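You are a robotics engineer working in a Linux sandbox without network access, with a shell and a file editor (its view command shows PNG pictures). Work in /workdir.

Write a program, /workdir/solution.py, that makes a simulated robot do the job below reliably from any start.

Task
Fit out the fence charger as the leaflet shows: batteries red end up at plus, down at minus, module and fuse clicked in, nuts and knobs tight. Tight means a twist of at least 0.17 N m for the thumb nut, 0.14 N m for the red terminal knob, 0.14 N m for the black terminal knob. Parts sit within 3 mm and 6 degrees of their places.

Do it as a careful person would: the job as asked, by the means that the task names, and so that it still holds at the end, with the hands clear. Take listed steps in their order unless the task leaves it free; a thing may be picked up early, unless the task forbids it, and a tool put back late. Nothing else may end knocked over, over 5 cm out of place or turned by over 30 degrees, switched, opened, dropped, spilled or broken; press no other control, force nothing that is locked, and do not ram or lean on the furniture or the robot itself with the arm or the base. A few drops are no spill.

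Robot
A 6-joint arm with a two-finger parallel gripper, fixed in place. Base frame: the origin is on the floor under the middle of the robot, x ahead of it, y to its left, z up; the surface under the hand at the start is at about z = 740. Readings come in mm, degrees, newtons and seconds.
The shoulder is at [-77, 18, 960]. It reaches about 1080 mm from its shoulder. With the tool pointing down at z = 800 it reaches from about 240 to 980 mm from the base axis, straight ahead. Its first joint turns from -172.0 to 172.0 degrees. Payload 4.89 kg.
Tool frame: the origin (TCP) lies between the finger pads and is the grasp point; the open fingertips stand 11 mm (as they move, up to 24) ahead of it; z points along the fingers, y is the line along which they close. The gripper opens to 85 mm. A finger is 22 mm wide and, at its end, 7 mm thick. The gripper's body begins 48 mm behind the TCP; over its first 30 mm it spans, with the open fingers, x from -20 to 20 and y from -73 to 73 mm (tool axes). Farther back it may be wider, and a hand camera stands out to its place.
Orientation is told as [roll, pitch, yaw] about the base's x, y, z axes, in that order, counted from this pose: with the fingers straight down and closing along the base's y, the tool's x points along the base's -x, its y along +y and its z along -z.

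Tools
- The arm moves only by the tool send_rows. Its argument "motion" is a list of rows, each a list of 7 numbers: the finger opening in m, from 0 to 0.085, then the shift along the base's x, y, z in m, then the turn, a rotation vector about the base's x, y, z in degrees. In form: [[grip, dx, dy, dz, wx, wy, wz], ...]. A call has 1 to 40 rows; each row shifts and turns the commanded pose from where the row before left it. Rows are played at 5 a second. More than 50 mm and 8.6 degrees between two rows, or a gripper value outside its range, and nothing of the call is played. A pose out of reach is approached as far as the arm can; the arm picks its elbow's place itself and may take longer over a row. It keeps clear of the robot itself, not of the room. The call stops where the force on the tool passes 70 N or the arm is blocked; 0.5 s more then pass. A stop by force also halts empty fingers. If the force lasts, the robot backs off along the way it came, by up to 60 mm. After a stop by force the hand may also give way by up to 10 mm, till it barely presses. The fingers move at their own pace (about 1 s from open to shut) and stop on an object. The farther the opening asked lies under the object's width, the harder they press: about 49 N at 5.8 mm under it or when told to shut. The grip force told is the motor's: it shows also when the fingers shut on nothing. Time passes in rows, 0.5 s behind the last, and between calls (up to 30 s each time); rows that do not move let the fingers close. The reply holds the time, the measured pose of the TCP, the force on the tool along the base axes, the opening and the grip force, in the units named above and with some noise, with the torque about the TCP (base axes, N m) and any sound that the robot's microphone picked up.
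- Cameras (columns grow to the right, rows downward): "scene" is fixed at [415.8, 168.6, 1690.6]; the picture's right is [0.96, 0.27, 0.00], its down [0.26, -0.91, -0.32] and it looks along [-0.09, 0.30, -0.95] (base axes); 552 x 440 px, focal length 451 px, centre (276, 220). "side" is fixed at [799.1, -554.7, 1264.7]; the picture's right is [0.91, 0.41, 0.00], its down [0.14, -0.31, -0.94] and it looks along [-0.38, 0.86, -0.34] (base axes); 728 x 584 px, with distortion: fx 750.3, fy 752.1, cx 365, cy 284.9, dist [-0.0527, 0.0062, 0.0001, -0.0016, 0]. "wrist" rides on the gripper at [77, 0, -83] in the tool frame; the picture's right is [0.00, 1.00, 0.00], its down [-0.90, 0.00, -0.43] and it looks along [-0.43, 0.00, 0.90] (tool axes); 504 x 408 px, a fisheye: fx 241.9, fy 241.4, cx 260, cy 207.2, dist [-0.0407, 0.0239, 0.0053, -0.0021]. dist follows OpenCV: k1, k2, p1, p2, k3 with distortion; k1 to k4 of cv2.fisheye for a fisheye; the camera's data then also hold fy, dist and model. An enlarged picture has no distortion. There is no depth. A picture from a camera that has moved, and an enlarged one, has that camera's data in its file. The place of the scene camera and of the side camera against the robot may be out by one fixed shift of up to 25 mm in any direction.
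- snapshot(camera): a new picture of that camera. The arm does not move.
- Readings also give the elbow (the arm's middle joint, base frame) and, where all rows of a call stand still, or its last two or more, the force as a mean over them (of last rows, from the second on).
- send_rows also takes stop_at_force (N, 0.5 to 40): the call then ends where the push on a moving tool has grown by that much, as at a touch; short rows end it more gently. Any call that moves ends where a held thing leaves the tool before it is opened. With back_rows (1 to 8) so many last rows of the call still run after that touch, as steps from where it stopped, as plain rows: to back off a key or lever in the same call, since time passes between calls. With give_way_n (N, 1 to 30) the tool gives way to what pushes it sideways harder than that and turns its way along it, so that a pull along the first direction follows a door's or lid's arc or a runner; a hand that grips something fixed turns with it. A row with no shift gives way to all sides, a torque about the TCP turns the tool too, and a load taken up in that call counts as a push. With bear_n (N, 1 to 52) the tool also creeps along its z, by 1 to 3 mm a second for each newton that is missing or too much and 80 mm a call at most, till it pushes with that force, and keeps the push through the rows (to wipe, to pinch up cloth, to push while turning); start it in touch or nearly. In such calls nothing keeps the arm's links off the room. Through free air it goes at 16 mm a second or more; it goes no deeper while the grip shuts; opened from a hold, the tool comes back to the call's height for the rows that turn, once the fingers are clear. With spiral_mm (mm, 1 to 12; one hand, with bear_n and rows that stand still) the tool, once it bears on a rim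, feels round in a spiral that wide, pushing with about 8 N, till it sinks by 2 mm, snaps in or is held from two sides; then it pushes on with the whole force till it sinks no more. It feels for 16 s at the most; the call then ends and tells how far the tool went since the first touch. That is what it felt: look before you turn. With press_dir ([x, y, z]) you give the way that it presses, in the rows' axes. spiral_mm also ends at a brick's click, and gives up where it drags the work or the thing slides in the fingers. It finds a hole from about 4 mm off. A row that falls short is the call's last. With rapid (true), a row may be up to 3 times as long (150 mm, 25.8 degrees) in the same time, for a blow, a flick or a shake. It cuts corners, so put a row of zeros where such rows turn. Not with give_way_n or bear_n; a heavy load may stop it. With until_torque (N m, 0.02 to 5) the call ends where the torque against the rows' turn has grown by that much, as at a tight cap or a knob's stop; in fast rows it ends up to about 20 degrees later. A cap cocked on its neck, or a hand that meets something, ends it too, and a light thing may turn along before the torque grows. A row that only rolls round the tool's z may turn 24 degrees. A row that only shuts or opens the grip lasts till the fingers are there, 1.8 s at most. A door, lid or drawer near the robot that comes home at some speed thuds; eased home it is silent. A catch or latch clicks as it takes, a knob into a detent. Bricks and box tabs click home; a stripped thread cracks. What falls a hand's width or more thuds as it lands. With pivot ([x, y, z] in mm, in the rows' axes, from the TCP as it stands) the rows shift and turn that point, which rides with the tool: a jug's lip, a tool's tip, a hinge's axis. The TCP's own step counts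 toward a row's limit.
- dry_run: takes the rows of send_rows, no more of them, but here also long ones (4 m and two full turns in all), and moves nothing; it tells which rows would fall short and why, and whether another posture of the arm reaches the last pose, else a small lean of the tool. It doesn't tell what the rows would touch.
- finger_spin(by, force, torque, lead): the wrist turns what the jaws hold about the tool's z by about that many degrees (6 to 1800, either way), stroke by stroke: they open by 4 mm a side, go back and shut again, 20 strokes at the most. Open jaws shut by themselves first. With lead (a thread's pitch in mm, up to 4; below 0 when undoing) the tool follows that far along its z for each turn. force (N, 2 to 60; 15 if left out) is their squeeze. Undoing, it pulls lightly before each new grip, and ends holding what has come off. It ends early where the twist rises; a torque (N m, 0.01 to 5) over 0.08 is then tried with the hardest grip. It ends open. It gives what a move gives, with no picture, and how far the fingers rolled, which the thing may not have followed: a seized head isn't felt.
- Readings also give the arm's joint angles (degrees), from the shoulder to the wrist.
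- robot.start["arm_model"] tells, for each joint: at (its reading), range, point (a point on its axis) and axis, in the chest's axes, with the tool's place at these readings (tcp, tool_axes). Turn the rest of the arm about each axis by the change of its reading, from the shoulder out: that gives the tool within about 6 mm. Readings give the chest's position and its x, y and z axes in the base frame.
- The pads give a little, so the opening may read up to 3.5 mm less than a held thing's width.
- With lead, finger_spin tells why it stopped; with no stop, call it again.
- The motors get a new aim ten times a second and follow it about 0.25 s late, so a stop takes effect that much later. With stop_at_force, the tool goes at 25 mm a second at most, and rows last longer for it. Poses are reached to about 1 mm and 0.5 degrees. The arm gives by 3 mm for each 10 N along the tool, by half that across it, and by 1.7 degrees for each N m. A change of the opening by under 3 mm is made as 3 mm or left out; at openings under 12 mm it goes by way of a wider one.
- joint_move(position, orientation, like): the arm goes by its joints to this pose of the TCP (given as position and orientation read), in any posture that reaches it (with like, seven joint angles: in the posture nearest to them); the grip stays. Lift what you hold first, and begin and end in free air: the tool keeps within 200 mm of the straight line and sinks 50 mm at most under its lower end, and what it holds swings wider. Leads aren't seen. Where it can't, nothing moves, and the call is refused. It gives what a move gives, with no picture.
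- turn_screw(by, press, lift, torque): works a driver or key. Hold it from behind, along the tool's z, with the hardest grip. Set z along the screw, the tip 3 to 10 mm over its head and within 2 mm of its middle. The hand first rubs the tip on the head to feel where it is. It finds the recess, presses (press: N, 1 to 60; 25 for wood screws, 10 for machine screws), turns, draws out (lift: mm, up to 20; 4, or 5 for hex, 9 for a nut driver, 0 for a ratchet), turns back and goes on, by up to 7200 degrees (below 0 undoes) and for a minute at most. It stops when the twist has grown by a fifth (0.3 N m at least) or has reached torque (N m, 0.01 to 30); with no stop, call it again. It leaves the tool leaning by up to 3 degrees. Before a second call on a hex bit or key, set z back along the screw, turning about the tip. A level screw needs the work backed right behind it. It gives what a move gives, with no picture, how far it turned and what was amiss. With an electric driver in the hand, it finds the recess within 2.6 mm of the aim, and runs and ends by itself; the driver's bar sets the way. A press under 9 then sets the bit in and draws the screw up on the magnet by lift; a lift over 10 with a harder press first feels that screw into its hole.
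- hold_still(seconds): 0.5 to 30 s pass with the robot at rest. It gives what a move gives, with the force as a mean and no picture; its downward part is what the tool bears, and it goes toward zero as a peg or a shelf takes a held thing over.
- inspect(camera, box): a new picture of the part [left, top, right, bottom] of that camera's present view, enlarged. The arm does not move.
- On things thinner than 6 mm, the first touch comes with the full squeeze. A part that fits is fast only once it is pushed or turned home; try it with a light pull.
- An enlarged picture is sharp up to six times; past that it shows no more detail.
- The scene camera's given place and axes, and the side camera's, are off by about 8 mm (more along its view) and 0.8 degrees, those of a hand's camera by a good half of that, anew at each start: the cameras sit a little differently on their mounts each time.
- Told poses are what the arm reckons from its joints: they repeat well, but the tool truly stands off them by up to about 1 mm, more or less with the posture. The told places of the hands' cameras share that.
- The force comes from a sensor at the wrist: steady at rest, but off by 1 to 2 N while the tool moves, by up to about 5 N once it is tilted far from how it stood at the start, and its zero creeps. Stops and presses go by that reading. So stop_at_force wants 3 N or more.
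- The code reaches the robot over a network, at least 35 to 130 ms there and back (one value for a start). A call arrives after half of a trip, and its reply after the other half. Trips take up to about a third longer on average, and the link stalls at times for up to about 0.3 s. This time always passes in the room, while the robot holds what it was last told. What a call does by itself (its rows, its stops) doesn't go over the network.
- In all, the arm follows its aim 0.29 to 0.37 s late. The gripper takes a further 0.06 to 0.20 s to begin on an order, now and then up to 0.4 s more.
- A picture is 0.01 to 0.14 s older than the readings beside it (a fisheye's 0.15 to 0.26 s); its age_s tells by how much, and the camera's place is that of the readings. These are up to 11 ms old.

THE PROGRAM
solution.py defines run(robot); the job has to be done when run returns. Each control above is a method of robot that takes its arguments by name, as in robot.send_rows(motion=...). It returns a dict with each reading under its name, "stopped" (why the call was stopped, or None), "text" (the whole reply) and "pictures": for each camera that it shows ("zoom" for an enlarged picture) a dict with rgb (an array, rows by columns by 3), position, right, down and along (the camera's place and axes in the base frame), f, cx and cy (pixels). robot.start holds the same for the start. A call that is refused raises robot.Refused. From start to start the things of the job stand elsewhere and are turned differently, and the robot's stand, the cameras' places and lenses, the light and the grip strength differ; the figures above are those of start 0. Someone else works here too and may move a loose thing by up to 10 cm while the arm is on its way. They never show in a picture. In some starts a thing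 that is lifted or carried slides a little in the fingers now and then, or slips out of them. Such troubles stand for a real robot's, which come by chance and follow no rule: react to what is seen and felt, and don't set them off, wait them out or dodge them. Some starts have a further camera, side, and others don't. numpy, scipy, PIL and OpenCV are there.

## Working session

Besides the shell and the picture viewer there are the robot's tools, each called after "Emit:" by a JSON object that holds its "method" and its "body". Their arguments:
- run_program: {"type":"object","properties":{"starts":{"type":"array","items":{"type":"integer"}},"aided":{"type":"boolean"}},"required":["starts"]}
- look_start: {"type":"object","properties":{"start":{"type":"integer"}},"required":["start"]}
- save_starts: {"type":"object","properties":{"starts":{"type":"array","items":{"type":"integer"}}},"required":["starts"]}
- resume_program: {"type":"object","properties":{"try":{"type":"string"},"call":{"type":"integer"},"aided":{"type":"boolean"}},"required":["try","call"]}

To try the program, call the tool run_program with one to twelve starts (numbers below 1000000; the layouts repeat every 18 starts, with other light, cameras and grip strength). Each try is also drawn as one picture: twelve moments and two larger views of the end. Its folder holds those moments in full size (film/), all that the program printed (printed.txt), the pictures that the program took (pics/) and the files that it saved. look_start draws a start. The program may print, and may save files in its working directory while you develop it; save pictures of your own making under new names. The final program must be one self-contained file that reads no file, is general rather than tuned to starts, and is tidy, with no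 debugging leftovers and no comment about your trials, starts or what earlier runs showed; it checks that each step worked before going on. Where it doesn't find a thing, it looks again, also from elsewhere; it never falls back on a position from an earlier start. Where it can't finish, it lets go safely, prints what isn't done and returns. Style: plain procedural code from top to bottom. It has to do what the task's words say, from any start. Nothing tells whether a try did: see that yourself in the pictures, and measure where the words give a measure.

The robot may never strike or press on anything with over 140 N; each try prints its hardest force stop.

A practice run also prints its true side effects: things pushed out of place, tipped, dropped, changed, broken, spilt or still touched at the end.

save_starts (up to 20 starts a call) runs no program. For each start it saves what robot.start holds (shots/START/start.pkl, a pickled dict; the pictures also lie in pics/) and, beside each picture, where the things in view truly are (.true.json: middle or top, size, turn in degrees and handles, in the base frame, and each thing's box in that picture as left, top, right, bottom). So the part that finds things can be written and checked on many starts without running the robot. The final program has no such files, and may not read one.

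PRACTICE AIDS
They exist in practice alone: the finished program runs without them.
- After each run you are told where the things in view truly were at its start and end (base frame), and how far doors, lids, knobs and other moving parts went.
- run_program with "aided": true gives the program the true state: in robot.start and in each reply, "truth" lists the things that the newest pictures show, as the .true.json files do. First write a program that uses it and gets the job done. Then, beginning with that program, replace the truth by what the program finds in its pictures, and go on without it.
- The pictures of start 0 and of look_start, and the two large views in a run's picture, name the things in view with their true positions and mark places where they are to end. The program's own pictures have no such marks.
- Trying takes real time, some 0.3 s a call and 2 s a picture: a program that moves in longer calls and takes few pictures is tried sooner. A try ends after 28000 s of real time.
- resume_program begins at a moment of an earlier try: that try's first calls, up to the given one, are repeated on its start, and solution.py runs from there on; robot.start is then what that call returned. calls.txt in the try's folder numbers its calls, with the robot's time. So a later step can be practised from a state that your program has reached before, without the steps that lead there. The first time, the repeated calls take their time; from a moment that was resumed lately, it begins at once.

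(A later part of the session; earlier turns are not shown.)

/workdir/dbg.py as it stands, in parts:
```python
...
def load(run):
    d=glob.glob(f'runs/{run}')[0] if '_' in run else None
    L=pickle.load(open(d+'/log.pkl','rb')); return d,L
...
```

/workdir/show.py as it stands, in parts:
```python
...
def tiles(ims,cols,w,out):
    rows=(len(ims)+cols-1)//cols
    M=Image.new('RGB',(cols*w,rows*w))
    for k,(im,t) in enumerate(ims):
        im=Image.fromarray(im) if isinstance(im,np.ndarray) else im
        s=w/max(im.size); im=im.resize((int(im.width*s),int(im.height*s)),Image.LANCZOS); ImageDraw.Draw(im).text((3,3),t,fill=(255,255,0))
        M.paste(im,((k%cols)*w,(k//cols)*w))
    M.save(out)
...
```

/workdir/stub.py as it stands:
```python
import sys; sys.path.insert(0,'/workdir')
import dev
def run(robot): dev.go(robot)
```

Emit:
{"method": "run_program", "body": {"starts": [400,401,402,403,404,405,406,407,408,409,410,411]}}

```text
start 400: the program ran to its end; ended at 1146 s after 604 calls; force stops 0; side effects: none; picture: runs/023_start400/film.png
truly, at the start (base frame, mm): fence charger case middle [326.0, 634.0, 785.0], turned -41.0 degrees; battery middle [44.0, 784.0, 762.0], turned -45.0 degrees; battery middle [82.0, 743.0, 762.0], turned -45.0 degrees; battery middle [122.0, 703.0, 762.0], turned -45.0 degrees; battery middle [109.0, 849.0, 762.0], turned -45.0 degrees; battery middle [148.0, 809.0, 762.0], turned -45.0 degrees; battery middle [187.0, 768.0, 762.0], turned -45.0 degrees; battery cover middle [470.0, 230.0, 761.0], turned 46.0 degrees; thumb nut middle [148.0, 617.0, 747.0], turned 18.0 degrees; thumb nut middle [235.0, 539.0, 747.0], turned -70.0 degrees; red terminal knob middle [279.0, 457.0, 751.0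], turned -74.0 degrees; black terminal knob middle [241.0, 405.0, 751.0], turned -32.0 degrees; pulse module middle [560.0, 500.0, 755.0], turned 38.0 degrees; blade fuse middle [453.0, 417.0, 762.0], turned -45.0 degrees
truly, at the end (base frame, mm): fence charger case middle [326.0, 634.0, 785.0], turned -41.0 degrees; battery middle [260.0, 722.0, 779.0], turned -147.0 degrees; battery middle [229.0, 687.0, 779.0], turned 166.0 degrees; battery middle [296.0, 691.0, 779.0], turned 150.0 degrees; battery middle [264.0, 656.0, 779.0], turned -165.0 degrees; battery middle [331.0, 661.0, 779.0], turned -178.0 degrees; battery middle [300.0, 625.0, 779.0], turned 149.0 degrees; battery cover middle [281.0, 673.0, 809.0], turned 139.0 degrees; thumb nut middle [338.0, 624.0, 821.0], turned -25.0 degrees; thumb nut middle [223.0, 724.0, 821.0], turned -84.0 degrees; red terminal knob middle [350.0, 562.0, 799.0], turned -63.0 degrees; black terminal knob middle [393.0, 526.0, 799.0], turned -28.0 degrees; pulse module middle [435.0, 582.0, 802.0], turned 138.0 degrees; blade fuse middle [394.0, 618.0, 794.0], turned 139.0 degrees; leaflet middle [529.0, 796.0, 873.0], turned -40.0 degrees
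The nut is tightened to 0.42 N m.
The nut is tightened to 0.30 N m.
The red knob is tightened to 0.24 N m.
The black knob is tightened to 0.23 N m.
Done: the fence charger is fitted out.

start 401: the program ran to its end; ended at 1047 s after 560 calls; force stops 0; side effects: none; picture: runs/023_start401/film.png
truly, at the start (base frame, mm): fence charger case middle [588.0, 258.0, 785.0], turned 108.0 degrees; battery middle [535.0, 573.0, 762.0], turned -90.0 degrees; battery middle [533.0, 517.0, 762.0], turned -90.0 degrees; battery middle [533.0, 461.0, 762.0], turned -90.0 degrees; battery middle [627.0, 573.0, 762.0], turned -90.0 degrees; battery middle [627.0, 517.0, 762.0], turned -90.0 degrees; battery middle [625.0, 461.0, 762.0], turned -90.0 degrees; battery cover middle [455.0, -177.0, 761.0], turned -46.0 degrees; thumb nut middle [449.0, 327.0, 747.0], turned -140.0 degrees; thumb nut middle [398.0, 304.0, 747.0], turned 91.0 degrees; red terminal knob middle [392.0, 212.0, 751.0], turned 24.0 degrees; black terminal knob middle [453.0, 23.0, 751.0], turned 129.0 degrees; pulse module middle [671.0, -57.0, 755.0], turned 180.0 degrees; blade fuse middle [556.0, -42.0, 744.0], turned -66.0 degrees
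truly, at the end (base frame, mm): fence charger case middle [588.0, 258.0, 785.0], turned 108.0 degrees; battery middle [570.0, 238.0, 779.0], turned 107.0 degrees; battery middle [614.0, 253.0, 779.0], turned 62.0 degrees; battery middle [644.0, 164.0, 779.0], turned 151.0 degrees; battery middle [599.0, 150.0, 779.0], turned 40.0 degrees; battery middle [629.0, 209.0, 779.0], turned 151.0 degrees; battery middle [585.0, 194.0, 779.0], turned 130.0 degrees; battery cover middle [607.0, 201.0, 809.0], turned -72.0 degrees; thumb nut middle [583.0, 273.0, 821.0], turned -163.0 degrees; thumb nut middle [630.0, 129.0, 821.0], turned 51.0 degrees; red terminal knob middle [603.0, 333.0, 799.0], turned 27.0 degrees; black terminal knob middle [585.0, 386.0, 799.0], turned 164.0 degrees; pulse module middle [520.0, 359.0, 802.0], turned -72.0 degrees; blade fuse middle [538.0, 307.0, 794.0], turned 108.0 degrees; leaflet middle [869.0, 146.0, 873.0], turned -87.0 degrees
The nut is tightened to 0.28 N m.
The nut is tightened to 0.29 N m.
The red knob is tightened to 0.24 N m.
The black knob is tightened to 0.25 N m.
Done: the fence charger is fitted out.

start 402: the program ran to its end; ended at 1071 s after 594 calls; force stops 0; side effects: none; picture: runs/023_start402/film.png
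truly, at the start (base frame, mm): fence charger case middle [613.0, 201.0, 785.0], turned -82.0 degrees; battery middle [535.0, 523.0, 762.0], turned -90.0 degrees; battery middle [533.0, 467.0, 762.0], turned -90.0 degrees; battery middle [533.0, 411.0, 762.0], turned -90.0 degrees; battery middle [627.0, 523.0, 762.0], turned -90.0 degrees; battery middle [627.0, 467.0, 762.0], turned -90.0 degrees; battery middle [625.0, 411.0, 762.0], turned -90.0 degrees; battery cover middle [549.0, -232.0, 761.0], turned -160.0 degrees; thumb nut middle [320.0, 186.0, 747.0], turned -55.0 degrees; thumb nut middle [439.0, 256.0, 747.0], turned 129.0 degrees; red terminal knob middle [471.0, 53.0, 751.0], turned 94.0 degrees; black terminal knob middle [446.0, 134.0, 751.0], turned -72.0 degrees; pulse module middle [696.0, 8.0, 755.0], turned -69.0 degrees; blade fuse middle [491.0, -5.0, 744.0], turned -50.0 degrees
truly, at the end (base frame, mm): fence charger case middle [613.0, 201.0, 785.0], turned -82.0 degrees; battery middle [621.0, 310.0, 779.0], turned 170.0 degrees; battery middle [575.0, 304.0, 779.0], turned 102.0 degrees; battery middle [628.0, 264.0, 779.0], turned 108.0 degrees; battery middle [581.0, 258.0, 779.0], turned 156.0 degrees; battery middle [635.0, 218.0, 779.0], turned 140.0 degrees; battery middle [588.0, 211.0, 779.0], turned 97.0 degrees; battery cover middle [605.0, 260.0, 809.0], turned -82.0 degrees; thumb nut middle [615.0, 185.0, 821.0], turned -76.0 degrees; thumb nut middle [594.0, 336.0, 821.0], turned 120.0 degrees; red terminal knob middle [585.0, 131.0, 799.0], turned 109.0 degrees; black terminal knob middle [592.0, 75.0, 799.0], turned -77.0 degrees; pulse module middle [661.0, 89.0, 802.0], turned -82.0 degrees; blade fuse middle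 [653.0, 144.0, 794.0], turned -82.0 degrees; leaflet middle [843.0, 117.0, 873.0], turned -95.0 degrees
The nut is tightened to 0.27 N m.
The nut is tightened to 0.28 N m.
The red knob is tightened to 0.26 N m.
The black knob is tightened to 0.24 N m.
Done: the fence charger is fitted out.

start 403: the program ran to its end; ended at 1110 s after 585 calls; force stops 0; side effects: none; picture: runs/023_start403/film.png
truly, at the start (base frame, mm): fence charger case middle [394.0, 712.0, 785.0], turned -46.0 degrees; battery middle [114.0, 854.0, 762.0], turned -45.0 degrees; battery middle [153.0, 814.0, 762.0], turned -45.0 degrees; battery middle [192.0, 774.0, 762.0], turned -45.0 degrees; battery middle [179.0, 919.0, 762.0], turned -45.0 degrees; battery middle [219.0, 880.0, 762.0], turned -45.0 degrees; battery middle [257.0, 839.0, 762.0], turned -45.0 degrees; battery cover middle [583.0, 291.0, 761.0], turned 127.0 degrees; thumb nut middle [279.0, 614.0, 747.0], turned 122.0 degrees; thumb nut middle [223.0, 659.0, 747.0], turned 115.0 degrees; red terminal knob middle [349.0, 527.0, 751.0], turned 179.0 degrees; black terminal knob middle [400.0, 431.0, 751.0], turned -96.0 degrees; pulse module middle [663.0, 624.0, 755.0], turned 21.0 degrees; blade fuse middle [577.0, 445.0, 744.0], turned 139.0 degrees
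truly, at the end (base frame, mm): fence charger case middle [394.0, 712.0, 785.0], turned -46.0 degrees; battery middle [402.0, 737.0, 779.0], turned 176.0 degrees; battery middle [303.0, 773.0, 779.0], turned 164.0 degrees; battery middle [369.0, 772.0, 779.0], turned 146.0 degrees; battery middle [335.0, 739.0, 779.0], turned 165.0 degrees; battery middle [337.0, 806.0, 779.0], turned 102.0 degrees; battery middle [367.0, 705.0, 779.0], turned 146.0 degrees; battery cover middle [353.0, 755.0, 809.0], turned -46.0 degrees; thumb nut middle [405.0, 700.0, 821.0], turned 117.0 degrees; thumb nut middle [299.0, 809.0, 821.0], turned 116.0 degrees; red terminal knob middle [412.0, 638.0, 799.0], turned 174.0 degrees; black terminal knob middle [451.0, 597.0, 799.0], turned -96.0 degrees; pulse module middle [498.0, 649.0, 802.0], turned 134.0 degrees; blade fuse middle [460.0, 689.0, 794.0], turned 134.0 degrees; leaflet middle [513.0, 929.0, 873.0], turned -35.0 degrees
The nut is tightened to 0.31 N m.
The nut is tightened to 0.28 N m.
The red knob is tightened to 0.28 N m.
The black knob is tightened to 0.39 N m.
Done: the fence charger is fitted out.

start 404: the program ran to its end; ended at 1050 s after 562 calls; force stops 0; side effects: none; picture: runs/023_start404/film.png
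truly, at the start (base frame, mm): fence charger case middle [287.0, 640.0, 785.0], turned 136.0 degrees; battery middle [8.0, 819.0, 762.0], turned -45.0 degrees; battery middle [47.0, 778.0, 762.0], turned -45.0 degrees; battery middle [86.0, 739.0, 762.0], turned -45.0 degrees; battery middle [73.0, 884.0, 762.0], turned -45.0 degrees; battery middle [113.0, 844.0, 762.0], turned -45.0 degrees; battery middle [151.0, 804.0, 762.0], turned -45.0 degrees; battery cover middle [539.0, 318.0, 761.0], turned -69.0 degrees; thumb nut middle [92.0, 510.0, 747.0], turned -5.0 degrees; thumb nut middle [251.0, 536.0, 747.0], turned -171.0 degrees; red terminal knob middle [329.0, 447.0, 751.0], turned 44.0 degrees; black terminal knob middle [106.0, 439.0, 751.0], turned -22.0 degrees; pulse module middle [460.0, 495.0, 770.0], turned -45.0 degrees; blade fuse middle [359.0, 329.0, 744.0], turned -33.0 degrees; leaflet middle [531.0, 749.0, 873.0], turned -41.0 degrees; pillar middle [746.0, 300.0, 834.0], turned -45.0 degrees
truly, at the end (base frame, mm): fence charger case middle [286.0, 640.0, 785.0], turned 136.0 degrees; battery middle [280.0, 614.0, 779.0], turned 150.0 degrees; battery middle [380.0, 583.0, 779.0], turned -179.0 degrees; battery middle [311.0, 647.0, 779.0], turned -165.0 degrees; battery middle [347.0, 549.0, 779.0], turned 145.0 degrees; battery middle [346.0, 615.0, 779.0], turned 179.0 degrees; battery middle [313.0, 581.0, 779.0], turned 180.0 degrees; battery cover middle [329.0, 599.0, 809.0], turned 136.0 degrees; thumb nut middle [384.0, 545.0, 821.0], turned -38.0 degrees; thumb nut middle [275.0, 651.0, 821.0], turned 174.0 degrees; red terminal knob middle [265.0, 713.0, 799.0], turned 78.0 degrees; black terminal knob middle [225.0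, 752.0, 799.0], turned -16.0 degrees; pulse module middle [180.0, 698.0, 802.0], turned -44.0 degrees; blade fuse middle [219.0, 660.0, 794.0], turned 136.0 degrees; leaflet middle [531.0, 749.0, 873.0], turned -41.0 degrees
The nut is tightened to 0.29 N m.
The nut is tightened to 0.37 N m.
The red knob is tightened to 0.25 N m.
The black knob is tightened to 0.26 N m.
Done: the fence charger is fitted out.

start 405: the program ran to its end; ended at 1867 s after 919 calls; force stops 0; side effects: none; picture: runs/023_start405/film.png
truly, at the start (base frame, mm): fence charger case middle [513.0, 612.0, 785.0], turned -41.0 degrees; battery middle [220.0, 819.0, 762.0], turned -45.0 degrees; battery middle [259.0, 778.0, 762.0], turned -45.0 degrees; battery middle [298.0, 739.0, 762.0], turned -45.0 degrees; battery middle [285.0, 884.0, 762.0], turned -45.0 degrees; battery middle [325.0, 844.0, 762.0], turned -45.0 degrees; battery middle [363.0, 804.0, 762.0], turned -45.0 degrees; battery cover middle [748.0, 306.0, 761.0], turned 157.0 degrees; thumb nut middle [467.0, 510.0, 747.0], turned -50.0 degrees; thumb nut middle [315.0, 550.0, 747.0], turned 21.0 degrees; red terminal knob middle [447.0, 420.0, 751.0], turned -111.0 degrees; black terminal knob middle [487.0, 456.0, 751.0], turned -86.0 degrees; pulse module middle [674.0, 614.0, 755.0], turned -146.0 degrees; blade fuse middle [789.0, 540.0, 744.0], turned -56.0 degrees
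truly, at the end (base frame, mm): fence charger case middle [511.0, 610.0, 785.0], turned -41.0 degrees; battery middle [517.0, 636.0, 779.0], turned -178.0 degrees; battery middle [416.0, 663.0, 779.0], turned 154.0 degrees; battery middle [482.0, 667.0, 779.0], turned 133.0 degrees; battery middle [451.0, 632.0, 779.0], turned -165.0 degrees; battery middle [447.0, 699.0, 779.0], turned 105.0 degrees; battery middle [487.0, 601.0, 779.0], turned 144.0 degrees; battery cover middle [466.0, 649.0, 809.0], turned 139.0 degrees; thumb nut middle [523.0, 599.0, 821.0], turned -61.0 degrees; thumb nut middle [409.0, 700.0, 821.0], turned 11.0 degrees; red terminal knob middle [536.0, 538.0, 799.0], turned -102.0 degrees; black terminal knob middle [578.0, 501.0, 799.0], turned -81.0 degrees; pulse module middle [620.0, 557.0, 802.0], turned -41.0 degrees; blade fuse middle [579.0, 593.0, 794.0], turned -41.0 degrees; leaflet middle [667.0, 859.0, 873.0], turned -39.0 degrees
The nut is tightened to 0.32 N m.
The nut is tightened to 0.30 N m.
Trying again: the module slipped out of the fingers.
Trying again: the fingers did not get hold of the fuse.
Trying again: the fuse is no longer where it was.
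Trying again: the fuse cannot be taken in a fitting grip.
Trying again: the fuse is no longer where it was.
The red knob is tightened to 0.24 N m.
The black knob is tightened to 0.24 N m.
Done: the fence charger is fitted out.

start 406: the program ran to its end; ended at 1168 s after 608 calls; force stops 0; side effects: none; picture: runs/023_start406/film.png
truly, at the start (base frame, mm): fence charger case middle [312.0, 578.0, 785.0], turned 135.0 degrees; battery middle [44.0, 784.0, 762.0], turned -45.0 degrees; battery middle [82.0, 743.0, 762.0], turned -45.0 degrees; battery middle [122.0, 703.0, 762.0], turned -45.0 degrees; battery middle [109.0, 849.0, 762.0], turned -45.0 degrees; battery middle [148.0, 809.0, 762.0], turned -45.0 degrees; battery middle [187.0, 768.0, 762.0], turned -45.0 degrees; battery cover middle [613.0, 301.0, 761.0], turned 144.0 degrees; thumb nut middle [44.0, 560.0, 747.0], turned 57.0 degrees; thumb nut middle [166.0, 585.0, 747.0], turned -48.0 degrees; red terminal knob middle [317.0, 422.0, 751.0], turned -55.0 degrees; black terminal knob middle [282.0, 360.0, 751.0], turned 14.0 degrees; pulse module middle [495.0, 460.0, 770.0], turned -45.0 degrees; blade fuse middle [410.0, 336.0, 744.0], turned -35.0 degrees; leaflet middle [568.0, 679.0, 873.0], turned -51.0 degrees; pillar middle [781.0, 265.0, 834.0], turned -45.0 degrees
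truly, at the end (base frame, mm): fence charger case middle [311.0, 579.0, 785.0], turned 135.0 degrees; battery middle [369.0, 553.0, 779.0], turned 169.0 degrees; battery middle [403.0, 520.0, 779.0], turned -178.0 degrees; battery middle [337.0, 586.0, 779.0], turned -166.0 degrees; battery middle [304.0, 553.0, 779.0], turned -165.0 degrees; battery middle [371.0, 487.0, 779.0], turned 148.0 degrees; battery middle [337.0, 519.0, 779.0], turned 147.0 degrees; battery cover middle [354.0, 537.0, 809.0], turned -45.0 degrees; thumb nut middle [299.0, 590.0, 821.0], turned 10.0 degrees; thumb nut middle [407.0, 483.0, 821.0], turned -143.0 degrees; red terminal knob middle [291.0, 652.0, 799.0], turned -144.0 degrees; black terminal knob middle [251.0, 692.0, 799.0], turned 30.0 degrees; pulse module middle [205.0, 639.0, 802.0], turned -44.0 degrees; blade fuse middle [244.0, 600.0, 794.0], turned 135.0 degrees; leaflet middle [568.0, 679.0, 873.0], turned -51.0 degrees
Trying again: the nut is no longer where it was.
The nut is tightened to 0.30 N m.
The nut is tightened to 0.29 N m.
The red knob is tightened to 0.24 N m.
The black knob is tightened to 0.26 N m.
Done: the fence charger is fitted out.

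start 407: the program ran to its end; ended at 1113 s after 581 calls; force stops 0; side effects: none; picture: runs/023_start407/film.png
truly, at the start (base frame, mm): fence charger case middle [419.0, 622.0, 785.0], turned -33.0 degrees; battery middle [114.0, 784.0, 762.0], turned -45.0 degrees; battery middle [153.0, 743.0, 762.0], turned -45.0 degrees; battery middle [192.0, 703.0, 762.0], turned -45.0 degrees; battery middle [179.0, 849.0, 762.0], turned -45.0 degrees; battery middle [219.0, 809.0, 762.0], turned -45.0 degrees; battery middle [257.0, 768.0, 762.0], turned -45.0 degrees; battery cover middle [479.0, 245.0, 761.0], turned -175.0 degrees; thumb nut middle [324.0, 526.0, 747.0], turned -44.0 degrees; thumb nut middle [264.0, 455.0, 747.0], turned -2.0 degrees; red terminal knob middle [274.0, 364.0, 751.0], turned 140.0 degrees; black terminal knob middle [388.0, 453.0, 751.0], turned 177.0 degrees; pulse module middle [638.0, 331.0, 755.0], turned -100.0 degrees; blade fuse middle [523.0, 417.0, 762.0], turned -45.0 degrees
truly, at the end (base frame, mm): fence charger case middle [418.0, 621.0, 785.0], turned -34.0 degrees; battery middle [420.0, 648.0, 779.0], turned -174.0 degrees; battery middle [316.0, 660.0, 779.0], turned 161.0 degrees; battery middle [381.0, 673.0, 779.0], turned 143.0 degrees; battery middle [355.0, 634.0, 779.0], turned -172.0 degrees; battery middle [342.0, 700.0, 779.0], turned 113.0 degrees; battery middle [394.0, 609.0, 779.0], turned 143.0 degrees; battery cover middle [368.0, 653.0, 809.0], turned -34.0 degrees; thumb nut middle [432.0, 612.0, 821.0], turned -60.0 degrees; thumb nut middle [305.0, 696.0, 821.0], turned -6.0 degrees; red terminal knob middle [452.0, 552.0, 799.0], turned 142.0 degrees; black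 terminal knob middle [499.0, 521.0, 799.0], turned 168.0 degrees; pulse module middle [534.0, 582.0, 802.0], turned 147.0 degrees; blade fuse middle [488.0, 613.0, 795.0], turned -34.0 degrees; leaflet middle [634.0, 716.0, 873.0], turned -42.0 degrees
The nut is tightened to 0.35 N m.
The nut is tightened to 0.30 N m.
The red knob is tightened to 0.27 N m.
Trying again: the black knob is no longer where it was.
The black knob is tightened to 0.26 N m.
Done: the fence charger is fitted out.

start 408: the program ran to its end; ended at 1161 s after 596 calls; force stops 0; side effects: none; picture: runs/023_start408/film.png
truly, at the start (base frame, mm): fence charger case middle [360.0, 633.0, 785.0], turned 118.0 degrees; battery middle [79.0, 819.0, 762.0], turned -45.0 degrees; battery middle [117.0, 778.0, 762.0], turned -45.0 degrees; battery middle [157.0, 739.0, 762.0], turned -45.0 degrees; battery middle [144.0, 884.0, 762.0], turned -45.0 degrees; battery middle [184.0, 844.0, 762.0], turned -45.0 degrees; battery middle [222.0, 804.0, 762.0], turned -45.0 degrees; battery cover middle [546.0, 311.0, 761.0], turned -109.0 degrees; thumb nut middle [165.0, 515.0, 747.0], turned 12.0 degrees; thumb nut middle [209.0, 538.0, 747.0], turned -116.0 degrees; red terminal knob middle [320.0, 474.0, 751.0], turned -11.0 degrees; black terminal knob middle [224.0, 388.0, 751.0], turned 140.0 degrees; pulse module middle [530.0, 495.0, 770.0], turned -45.0 degrees; blade fuse middle [300.0, 388.0, 744.0], turned -58.0 degrees
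truly, at the end (base frame, mm): fence charger case middle [359.0, 632.0, 785.0], turned 118.0 degrees; battery middle [344.0, 610.0, 779.0], turned 136.0 degrees; battery middle [430.0, 548.0, 779.0], turned 150.0 degrees; battery middle [386.0, 633.0, 779.0], turned 175.0 degrees; battery middle [389.0, 527.0, 779.0], turned 131.0 degrees; battery middle [407.0, 590.0, 779.0], turned 161.0 degrees; battery middle [366.0, 569.0, 779.0], turned 163.0 degrees; battery cover middle [387.0, 579.0, 809.0], turned -62.0 degrees; thumb nut middle [423.0, 512.0, 821.0], turned -19.0 degrees; thumb nut middle [351.0, 646.0, 821.0], turned -133.0 degrees; red terminal knob middle [362.0, 708.0, 799.0], turned -5.0 degrees; black terminal knob middle [335.0, 758.0, 799.0], turned 156.0 degrees; pulse module middle [276.0, 721.0, 802.0], turned -62.0 degrees; blade fuse middle [302.0, 672.0, 794.0], turned 118.0 degrees; leaflet middle [579.0, 769.0, 873.0], turned -43.0 degrees
The nut is tightened to 0.28 N m.
The nut is tightened to 0.29 N m.
Trying again: the fingers did not get hold of the red knob.
The red knob is tightened to 0.29 N m.
The black knob is tightened to 0.24 N m.
Done: the fence charger is fitted out.

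start 409: the program ran to its end; ended at 1275 s after 709 calls; force stops 0; side effects: none; picture: runs/023_start409/film.png
truly, at the start (base frame, mm): fence charger case middle [478.0, 648.0, 785.0], turned -52.0 degrees; battery middle [150.0, 819.0, 762.0], turned -45.0 degrees; battery middle [188.0, 778.0, 762.0], turned -45.0 degrees; battery middle [228.0, 739.0, 762.0], turned -45.0 degrees; battery middle [215.0, 884.0, 762.0], turned -45.0 degrees; battery middle [254.0, 844.0, 762.0], turned -45.0 degrees; battery middle [293.0, 804.0, 762.0], turned -45.0 degrees; battery cover middle [723.0, 306.0, 761.0], turned -123.0 degrees; thumb nut middle [232.0, 502.0, 747.0], turned -36.0 degrees; thumb nut middle [414.0, 488.0, 747.0], turned -39.0 degrees; red terminal knob middle [324.0, 505.0, 751.0], turned 42.0 degrees; black terminal knob middle [463.0, 416.0, 751.0], turned -122.0 degrees; pulse module middle [627.0, 369.0, 755.0], turned -32.0 degrees; blade fuse middle [399.0, 378.0, 744.0], turned -111.0 degrees
truly, at the end (base frame, mm): fence charger case middle [478.0, 647.0, 785.0], turned -52.0 degrees; battery middle [431.0, 746.0, 779.0], turned 96.0 degrees; battery middle [393.0, 717.0, 779.0], turned 137.0 degrees; battery middle [460.0, 708.0, 779.0], turned 140.0 degrees; battery middle [423.0, 680.0, 779.0], turned 172.0 degrees; battery middle [488.0, 672.0, 779.0], turned 159.0 degrees; battery middle [451.0, 643.0, 779.0], turned 138.0 degrees; battery cover middle [441.0, 695.0, 809.0], turned -52.0 degrees; thumb nut middle [395.0, 755.0, 821.0], turned -62.0 degrees; thumb nut middle [488.0, 634.0, 821.0], turned -63.0 degrees; red terminal knob middle [488.0, 571.0, 799.0], turned 38.0 degrees; black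 terminal knob middle [522.0, 527.0, 799.0], turned -130.0 degrees; pulse module middle [575.0, 573.0, 802.0], turned 128.0 degrees; blade fuse middle [541.0, 617.0, 794.0], turned -52.0 degrees; leaflet middle [573.0, 869.0, 873.0], turned -50.0 degrees
The nut is tightened to 0.30 N m.
The nut is tightened to 0.27 N m.
The red knob is tightened to 0.25 N m.
Trying again: the black knob does not go onto its seat.
The black knob is tightened to 0.23 N m.
Done: the fence charger is fitted out.

start 410: the program ran to its end; ended at 1183 s after 609 calls; force stops 0; side effects: none; picture: runs/023_start410/film.png
truly, at the start (base frame, mm): fence charger case middle [336.0, 711.0, 785.0], turned -38.0 degrees; battery middle [79.0, 890.0, 762.0], turned -45.0 degrees; battery middle [117.0, 849.0, 762.0], turned -45.0 degrees; battery middle [157.0, 809.0, 762.0], turned -45.0 degrees; battery middle [144.0, 955.0, 762.0], turned -45.0 degrees; battery middle [184.0, 915.0, 762.0], turned -45.0 degrees; battery middle [222.0, 874.0, 762.0], turned -45.0 degrees; battery cover middle [709.0, 533.0, 761.0], turned 74.0 degrees; thumb nut middle [147.0, 577.0, 747.0], turned -135.0 degrees; thumb nut middle [199.0, 567.0, 747.0], turned 113.0 degrees; red terminal knob middle [239.0, 501.0, 751.0], turned 78.0 degrees; black terminal knob middle [296.0, 528.0, 751.0], turned 79.0 degrees; pulse module middle [530.0, 566.0, 770.0], turned -45.0 degrees; blade fuse middle [349.0, 397.0, 744.0], turned 12.0 degrees
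truly, at the end (base frame, mm): fence charger case middle [335.0, 711.0, 785.0], turned -38.0 degrees; battery middle [265.0, 796.0, 779.0], turned -144.0 degrees; battery middle [237.0, 760.0, 779.0], turned 149.0 degrees; battery middle [303.0, 767.0, 779.0], turned 152.0 degrees; battery middle [274.0, 730.0, 779.0], turned -168.0 degrees; battery middle [340.0, 738.0, 779.0], turned -174.0 degrees; battery middle [310.0, 700.0, 779.0], turned 155.0 degrees; battery cover middle [289.0, 749.0, 809.0], turned -38.0 degrees; thumb nut middle [228.0, 796.0, 821.0], turned -154.0 degrees; thumb nut middle [348.0, 701.0, 821.0], turned 106.0 degrees; red terminal knob middle [363.0, 641.0, 799.0], turned 70.0 degrees; black terminal knob middle [407.0, 606.0, 799.0], turned 77.0 degrees; pulse module middle [446.0, 664.0, 802.0], turned -39.0 degrees; blade fuse middle [404.0, 698.0, 794.0], turned -39.0 degrees; leaflet middle [429.0, 935.0, 873.0], turned -41.0 degrees
Trying again: the fingers did not get hold of the cover.
Trying again: the cover slipped out of the fingers.
The nut is tightened to 0.30 N m.
The nut is tightened to 0.29 N m.
The red knob is tightened to 0.25 N m.
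The black knob is tightened to 0.26 N m.
Done: the fence charger is fitted out.

start 411: the program ran to its end; ended at 1192 s after 607 calls; force stops 0; side effects: none; picture: runs/023_start411/film.png
truly, at the start (base frame, mm): fence charger case middle [334.0, 616.0, 785.0], turned -34.0 degrees; battery middle [43.0, 784.0, 762.0], turned -45.0 degrees; battery middle [82.0, 743.0, 762.0], turned -45.0 degrees; battery middle [121.0, 703.0, 762.0], turned -45.0 degrees; battery middle [108.0, 849.0, 762.0], turned -45.0 degrees; battery middle [148.0, 809.0, 762.0], turned -45.0 degrees; battery middle [187.0, 768.0, 762.0], turned -45.0 degrees; battery cover middle [621.0, 339.0, 761.0], turned -177.0 degrees; thumb nut middle [146.0, 624.0, 747.0], turned -43.0 degrees; thumb nut middle [227.0, 493.0, 747.0], turned 58.0 degrees; red terminal knob middle [320.0, 445.0, 751.0], turned -134.0 degrees; black terminal knob middle [303.0, 393.0, 751.0], turned 159.0 degrees; pulse module middle [517.0, 404.0, 755.0], turned -140.0 degrees; blade fuse middle [441.0, 333.0, 744.0], turned -3.0 degrees; tree spindle middle [704.0, 138.0, 854.0], turned -45.0 degrees; pillar middle [781.0, 265.0, 834.0], turned -45.0 degrees
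truly, at the end (base frame, mm): fence charger case middle [334.0, 615.0, 785.0], turned -34.0 degrees; battery middle [258.0, 693.0, 779.0], turned -139.0 degrees; battery middle [232.0, 654.0, 779.0], turned 159.0 degrees; battery middle [298.0, 668.0, 779.0], turned 154.0 degrees; battery middle [271.0, 628.0, 779.0], turned -175.0 degrees; battery middle [337.0, 642.0, 779.0], turned 177.0 degrees; battery middle [310.0, 602.0, 779.0], turned 143.0 degrees; battery cover middle [284.0, 649.0, 809.0], turned -34.0 degrees; thumb nut middle [221.0, 690.0, 821.0], turned -46.0 degrees; thumb nut middle [348.0, 606.0, 821.0], turned 41.0 degrees; red terminal knob middle [368.0, 546.0, 799.0], turned -136.0 degrees; black terminal knob middle [415.0, 515.0, 799.0], turned 159.0 degrees; pulse module middle [450.0, 576.0, 802.0], turned -34.0 degrees; blade fuse middle [404.0, 607.0, 794.0], turned -34.0 degrees; leaflet middle [554.0, 730.0, 873.0], turned -49.0 degrees
The nut is tightened to 0.30 N m.
The nut is tightened to 0.30 N m.
The red knob is tightened to 0.27 N m.
The black knob is tightened to 0.24 N m.
Done: the fence charger is fitted out.
```

```bash
cd /workdir && ls runs/023_start409 runs/023_start409/pics | head -20; sed -n 1,6p runs/023_start409/calls.txt | cut -c1-250; cat show.py | head -30
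```

```text
runs/023_start409:
calls.txt
film
film.png
pics
printed.txt
solution.py

runs/023_start409/pics:
000_scene.json
000_scene.png
000_side.json
000_side.png
000_wrist.json
000_wrist.png
001_scene.json
001_scene.png
003_zoom.json
003_zoom.png
006_zoom.json
1 0.1 s snapshot
2 3.9 s send_rows
3 4.0 s inspect
4 6.3 s send_rows
5 6.3 s inspect
6 9.9 s send_rows
import sys,pickle,glob
from PIL import Image, ImageDraw
import numpy as np
def tiles(ims,cols,w,out):
    rows=(len(ims)+cols-1)//cols
    M=Image.new('RGB',(cols*w,rows*w))
    for k,(im,t) in enumerate(ims):
        im=Image.fromarray(im) if isinstance(im,np.ndarray) else im
        s=w/max(im.size); im=im.resize((int(im.width*s),int(im.height*s)),Image.LANCZOS); ImageDraw.Draw(im).text((3,3),t,fill=(255,255,0))
        M.paste(im,((k%cols)*w,(k//cols)*w))
    M.save(out)
if __name__=='__main__':
    ims=[]
    for s in [20,21,22,23,24,26,27,28,29,30]:
        L=pickle.load(open(f'runs/008_start{s}/log.pkl','rb'))
        for i in eval(sys.argv[1]): ims.append((L[i]['pic']['rgb'],f'{s} {L[i]["tag"]}'))
    tiles(ims,int(sys.argv[2]),int(sys.argv[3]),'v/a.png')
```

View /workdir/runs/023_start409/film.png

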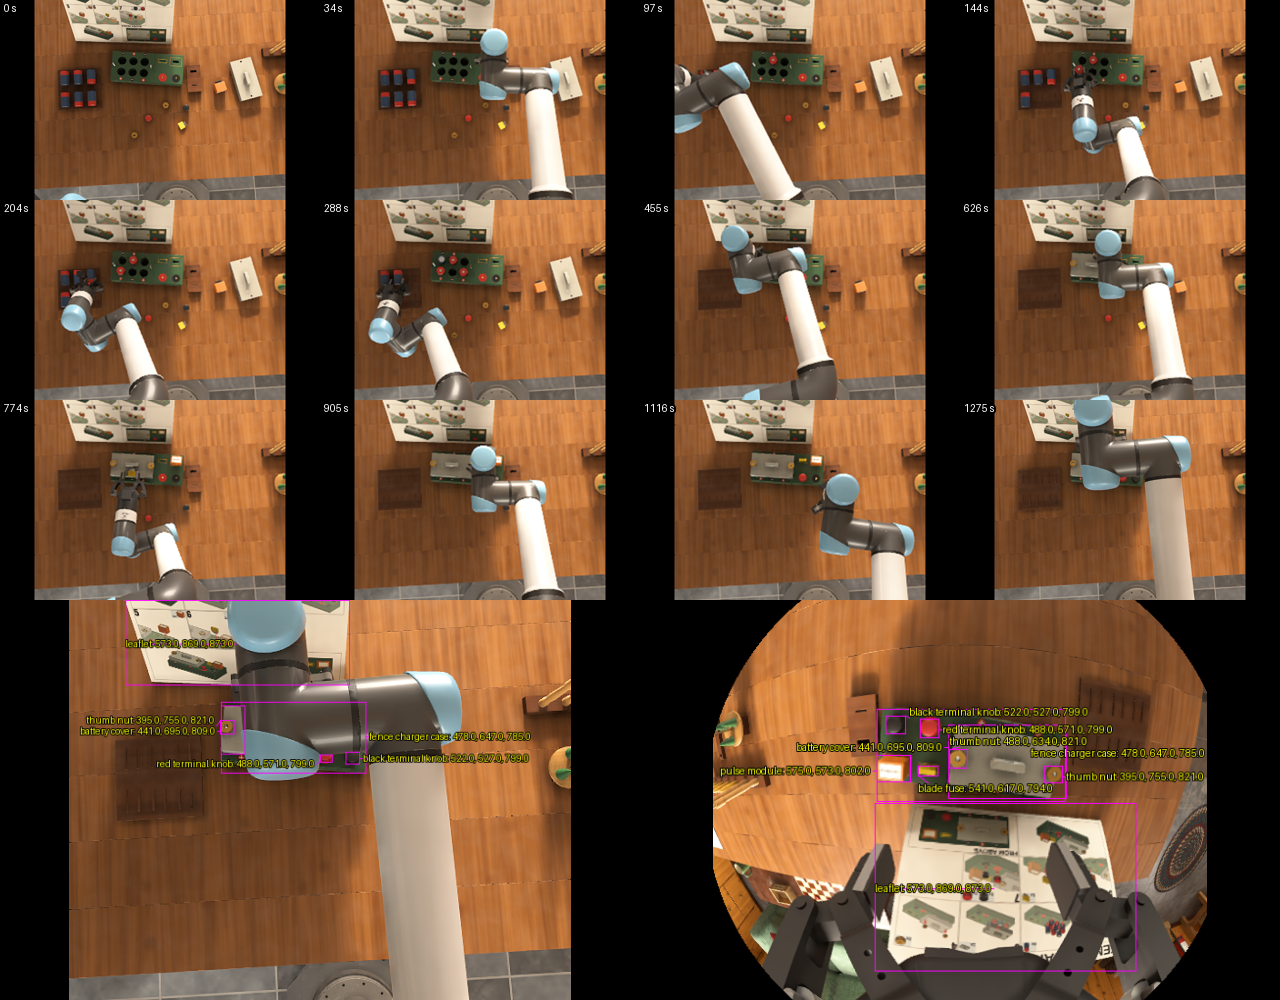

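```bash
cd /workdir && cat > pol.py <<'EOF'
import glob,json,sys,numpy as np
from PIL import Image
from show import tiles
ims=[]
for d in sorted(glob.glob(f'runs/{sys.argv[1]}_*')):
    fs=sorted(glob.glob(d+'/pics/*_zoom.json'),key=lambda f:int(f.split('/')[-1].split('_')[0]))
    J=[json.load(open(f)) for f in fs]
    # review look: eye 260 mm from the middle of the bores, 10 degrees off the vertical
    c=[f for f,j in zip(fs,J) if abs(j['position'][2]-(788+260*np.cos(np.radians(10))))<7 and j['f']<800]
    c=c or [f for f,j in zip(fs,J) if 1000<j['position'][2]<1110 and 480<j['f']<800][:1]
    print(d,[(f.split('/')[-1][:3],round(json.load(open(f))['f'])) for f in c][:6])
    im=Image.open(c[0][:-5]+'.png').convert('RGB'); w,h=im.size
    ims.append((im.crop((int(.22*w),int(.22*h),int(.78*w),int(.78*h))),d[-3:]))
tiles(ims,4,330,'v/a.png')
EOF
python pol.py 023
```

```text
runs/023_start400 [('031', 415), ('085', 415), ('118', 416), ('159', 415), ('180', 416), ('205', 416)]
runs/023_start401 [('031', 418), ('058', 420), ('081', 419), ('111', 419), ('133', 419), ('156', 419)]
runs/023_start402 [('034', 411), ('074', 411), ('100', 413), ('138', 411), ('169', 413), ('194', 411)]
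runs/023_start403 [('032', 415), ('055', 415), ('081', 416), ('199', 477), ('376', 416), ('564', 416)]
runs/023_start404 [('034', 420), ('062', 422), ('093', 421), ('118', 421), ('146', 420), ('201', 484)]
runs/023_start405 [('032', 420), ('060', 420), ('089', 418), ('195', 481), ('385', 418), ('411', 418)]
runs/023_start406 [('031', 419), ('060', 418), ('089', 419), ('113', 421), ('148', 421), ('176', 421)]
runs/023_start407 [('033', 410), ('076', 409), ('109', 411), ('133', 411), ('155', 410), ('181', 410)]
runs/023_start408 [('034', 416), ('065', 417), ('097', 417), ('122', 416), ('151', 416), ('207', 478)]
runs/023_start409 [('033', 415), ('064', 415), ('130', 417), ('161', 415), ('188', 416), ('231', 477)]
runs/023_start410 [('031', 415), ('084', 414), ('200', 476)]
runs/023_start411 [('032', 419), ('063', 421), ('093', 421), ('118', 419), ('169', 419), ('192', 421)]
```

```bash
cd /workdir && sed -i "s/<7 and j\['f'\]<800\]/<9 and 460<j['f']<500]/; s/^    c=c or .*$//; s/^    print(d.*$/    print(d[-3:],[f.split('\/')[-1][:3] for f in c],end='; ')/" pol.py && python pol.py 023
```

```text
400 ['228']; 401 ['189']; 402 ['222']; 403 ['199']; 404 ['201']; 405 ['195']; 406 ['203']; 407 ['206', '208']; 408 ['207']; 409 ['231']; 410 ['200']; 411 ['219', '221']; 
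```

View /workdir/v/a.png

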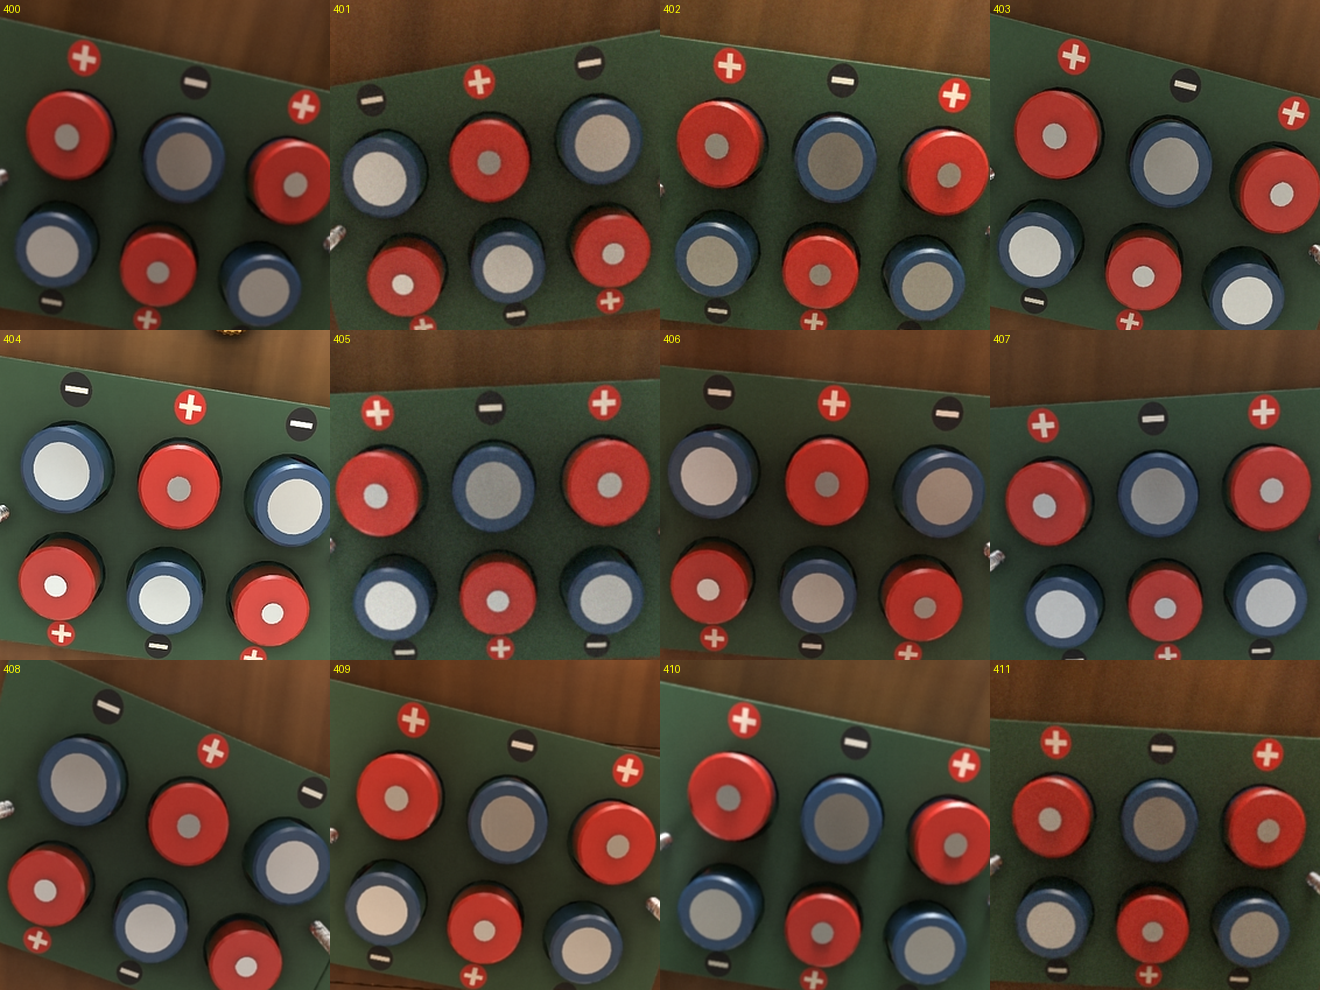

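```bash
cd /workdir && cp stub.py solution.py
```

```text
(no output)
```

Emit:
{"method": "run_program", "body": {"starts": [405,408,409,410], "aided": true}}

```text
start 405: the program ran to its end; ended at 1156 s after 623 calls; force stops 0; side effects: none; picture: runs/024_start405/film.png
truly, at the start (base frame, mm): fence charger case middle [513.0, 612.0, 785.0], turned -41.0 degrees; battery middle [220.0, 819.0, 762.0], turned -45.0 degrees; battery middle [259.0, 778.0, 762.0], turned -45.0 degrees; battery middle [298.0, 739.0, 762.0], turned -45.0 degrees; battery middle [285.0, 884.0, 762.0], turned -45.0 degrees; battery middle [325.0, 844.0, 762.0], turned -45.0 degrees; battery middle [363.0, 804.0, 762.0], turned -45.0 degrees; battery cover middle [748.0, 306.0, 761.0], turned 157.0 degrees; thumb nut middle [467.0, 510.0, 747.0], turned -50.0 degrees; thumb nut middle [315.0, 550.0, 747.0], turned 21.0 degrees; red terminal knob middle [447.0, 420.0, 751.0], turned -111.0 degrees; black terminal knob middle [487.0, 456.0, 751.0], turned -86.0 degrees; pulse module middle [674.0, 614.0, 755.0], turned -146.0 degrees; blade fuse middle [789.0, 540.0, 744.0], turned -56.0 degrees
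truly, at the end (base frame, mm): fence charger case middle [511.0, 611.0, 785.0], turned -41.0 degrees; battery middle [517.0, 637.0, 779.0], turned 172.0 degrees; battery middle [415.0, 665.0, 779.0], turned 140.0 degrees; battery middle [482.0, 669.0, 779.0], turned 139.0 degrees; battery middle [451.0, 633.0, 779.0], turned -179.0 degrees; battery middle [446.0, 699.0, 779.0], turned 106.0 degrees; battery middle [486.0, 602.0, 779.0], turned 147.0 degrees; battery cover middle [466.0, 651.0, 809.0], turned 139.0 degrees; thumb nut middle [523.0, 601.0, 821.0], turned -63.0 degrees; thumb nut middle [409.0, 701.0, 821.0], turned 10.0 degrees; red terminal knob middle [536.0, 539.0, 799.0], turned -107.0 degrees; black terminal knob middle [578.0, 502.0, 799.0], turned -80.0 degrees; pulse module middle [621.0, 558.0, 802.0], turned 139.0 degrees; blade fuse middle [579.0, 594.0, 794.0], turned -41.0 degrees; leaflet middle [667.0, 859.0, 873.0], turned -39.0 degrees
623 1155s Done: the fence charger is fitted out.
calls 623 clock 1155.4 real 1343 cpu 82

start 408: the program ran to its end; ended at 1011 s after 524 calls; force stops 0; side effects: none; picture: runs/024_start408/film.png
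truly, at the start (base frame, mm): fence charger case middle [360.0, 633.0, 785.0], turned 118.0 degrees; battery middle [79.0, 819.0, 762.0], turned -45.0 degrees; battery middle [117.0, 778.0, 762.0], turned -45.0 degrees; battery middle [157.0, 739.0, 762.0], turned -45.0 degrees; battery middle [144.0, 884.0, 762.0], turned -45.0 degrees; battery middle [184.0, 844.0, 762.0], turned -45.0 degrees; battery middle [222.0, 804.0, 762.0], turned -45.0 degrees; battery cover middle [546.0, 311.0, 761.0], turned -109.0 degrees; thumb nut middle [165.0, 515.0, 747.0], turned 12.0 degrees; thumb nut middle [209.0, 538.0, 747.0], turned -116.0 degrees; red terminal knob middle [320.0, 474.0, 751.0], turned -11.0 degrees; black terminal knob middle [224.0, 388.0, 751.0], turned 140.0 degrees; pulse module middle [530.0, 495.0, 770.0], turned -45.0 degrees; blade fuse middle [300.0, 388.0, 744.0], turned -58.0 degrees
truly, at the end (base frame, mm): fence charger case middle [359.0, 632.0, 785.0], turned 118.0 degrees; battery middle [344.0, 609.0, 779.0], turned 147.0 degrees; battery middle [430.0, 549.0, 779.0], turned 161.0 degrees; battery middle [386.0, 632.0, 779.0], turned 170.0 degrees; battery middle [389.0, 527.0, 779.0], turned 132.0 degrees; battery middle [408.0, 590.0, 779.0], turned 163.0 degrees; battery middle [366.0, 568.0, 779.0], turned 160.0 degrees; battery cover middle [387.0, 580.0, 809.0], turned -62.0 degrees; thumb nut middle [423.0, 512.0, 821.0], turned -15.0 degrees; thumb nut middle [351.0, 646.0, 821.0], turned -136.0 degrees; red terminal knob middle [361.0, 708.0, 799.0], turned 3.0 degrees; black terminal knob middle [335.0, 758.0, 799.0], turned 160.0 degrees; pulse module middle [276.0, 721.0, 802.0], turned -62.0 degrees; blade fuse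 middle [302.0, 672.0, 794.0], turned 118.0 degrees; leaflet middle [579.0, 769.0, 873.0], turned -43.0 degrees
524 1011s Done: the fence charger is fitted out.
calls 524 clock 1011.2 real 1233 cpu 44

start 409: the program ran to its end; ended at 1128 s after 627 calls; force stops 0; side effects: none; picture: runs/024_start409/film.png
truly, at the start (base frame, mm): fence charger case middle [478.0, 648.0, 785.0], turned -52.0 degrees; battery middle [150.0, 819.0, 762.0], turned -45.0 degrees; battery middle [188.0, 778.0, 762.0], turned -45.0 degrees; battery middle [228.0, 739.0, 762.0], turned -45.0 degrees; battery middle [215.0, 884.0, 762.0], turned -45.0 degrees; battery middle [254.0, 844.0, 762.0], turned -45.0 degrees; battery middle [293.0, 804.0, 762.0], turned -45.0 degrees; battery cover middle [723.0, 306.0, 761.0], turned -123.0 degrees; thumb nut middle [232.0, 502.0, 747.0], turned -36.0 degrees; thumb nut middle [414.0, 488.0, 747.0], turned -39.0 degrees; red terminal knob middle [324.0, 505.0, 751.0], turned 42.0 degrees; black terminal knob middle [463.0, 416.0, 751.0], turned -122.0 degrees; pulse module middle [627.0, 369.0, 755.0], turned -32.0 degrees; blade fuse middle [399.0, 378.0, 744.0], turned -111.0 degrees
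truly, at the end (base frame, mm): fence charger case middle [478.0, 646.0, 785.0], turned -52.0 degrees; battery middle [489.0, 671.0, 779.0], turned 168.0 degrees; battery middle [393.0, 716.0, 779.0], turned 139.0 degrees; battery middle [460.0, 708.0, 779.0], turned 139.0 degrees; battery middle [423.0, 679.0, 779.0], turned -175.0 degrees; battery middle [431.0, 745.0, 779.0], turned 96.0 degrees; battery middle [452.0, 642.0, 779.0], turned 139.0 degrees; battery cover middle [440.0, 694.0, 809.0], turned -52.0 degrees; thumb nut middle [395.0, 754.0, 821.0], turned -59.0 degrees; thumb nut middle [488.0, 633.0, 821.0], turned -63.0 degrees; red terminal knob middle [488.0, 571.0, 799.0], turned 37.0 degrees; black terminal knob middle [522.0, 526.0, 799.0], turned -116.0 degrees; pulse module middle [575.0, 573.0, 802.0], turned 128.0 degrees; blade fuse middle [541.0, 617.0, 794.0], turned -52.0 degrees; leaflet middle [573.0, 869.0, 873.0], turned -50.0 degrees
627 1128s Done: the fence charger is fitted out.
calls 627 clock 1127.7 real 1360 cpu 48

start 410: the program ran to its end; ended at 462 s after 227 calls; force stops 0; side effects: none; picture: runs/024_start410/film.png
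truly, at the start (base frame, mm): fence charger case middle [336.0, 711.0, 785.0], turned -38.0 degrees; battery middle [79.0, 890.0, 762.0], turned -45.0 degrees; battery middle [117.0, 849.0, 762.0], turned -45.0 degrees; battery middle [157.0, 809.0, 762.0], turned -45.0 degrees; battery middle [144.0, 955.0, 762.0], turned -45.0 degrees; battery middle [184.0, 915.0, 762.0], turned -45.0 degrees; battery middle [222.0, 874.0, 762.0], turned -45.0 degrees; battery cover middle [709.0, 533.0, 761.0], turned 74.0 degrees; thumb nut middle [147.0, 577.0, 747.0], turned -135.0 degrees; thumb nut middle [199.0, 567.0, 747.0], turned 113.0 degrees; red terminal knob middle [239.0, 501.0, 751.0], turned 78.0 degrees; black terminal knob middle [296.0, 528.0, 751.0], turned 79.0 degrees; pulse module middle [530.0, 566.0, 770.0], turned -45.0 degrees; blade fuse middle [349.0, 397.0, 744.0], turned 12.0 degrees
truly, at the end (base frame, mm): fence charger case middle [336.0, 711.0, 785.0], turned -38.0 degrees; battery middle [266.0, 795.0, 779.0], turned 110.0 degrees; battery middle [237.0, 759.0, 779.0], turned 148.0 degrees; battery middle [302.0, 767.0, 779.0], turned 154.0 degrees; battery middle [274.0, 730.0, 779.0], turned -173.0 degrees; battery middle [340.0, 738.0, 779.0], turned -172.0 degrees; battery middle [310.0, 700.0, 779.0], turned 155.0 degrees; battery cover middle [709.0, 533.0, 761.0], turned 74.0 degrees; thumb nut middle [147.0, 577.0, 747.0], turned -135.0 degrees; thumb nut middle [199.0, 567.0, 747.0], turned 113.0 degrees; red terminal knob middle [239.0, 501.0, 751.0], turned 78.0 degrees; black terminal knob middle [296.0, 528.0, 751.0], turned 79.0 degrees; pulse module middle [530.0, 566.0, 770.0], turned -45.0 degrees; blade fuse middle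 [349.0, 397.0, 744.0], turned 12.0 degrees; leaflet middle [429.0, 935.0, 873.0], turned -41.0 degrees
225 459s Stopped: no loose battery is to be seen.
227 461s Not done: battery, cover, nut, nut, module, fuse, red knob, black knob
calls 227 clock 461.4 real 392 cpu 69
```

```bash
cd /workdir && cp final_v2.py solution.py && grep "Trying" runs/024_*/log.txt
```

```text
runs/024_start405/log.txt:266 494s Trying again: the nut slipped out of the fingers.
runs/024_start405/log.txt:291 547s Trying again: the fingers did not get hold of the nut.
```

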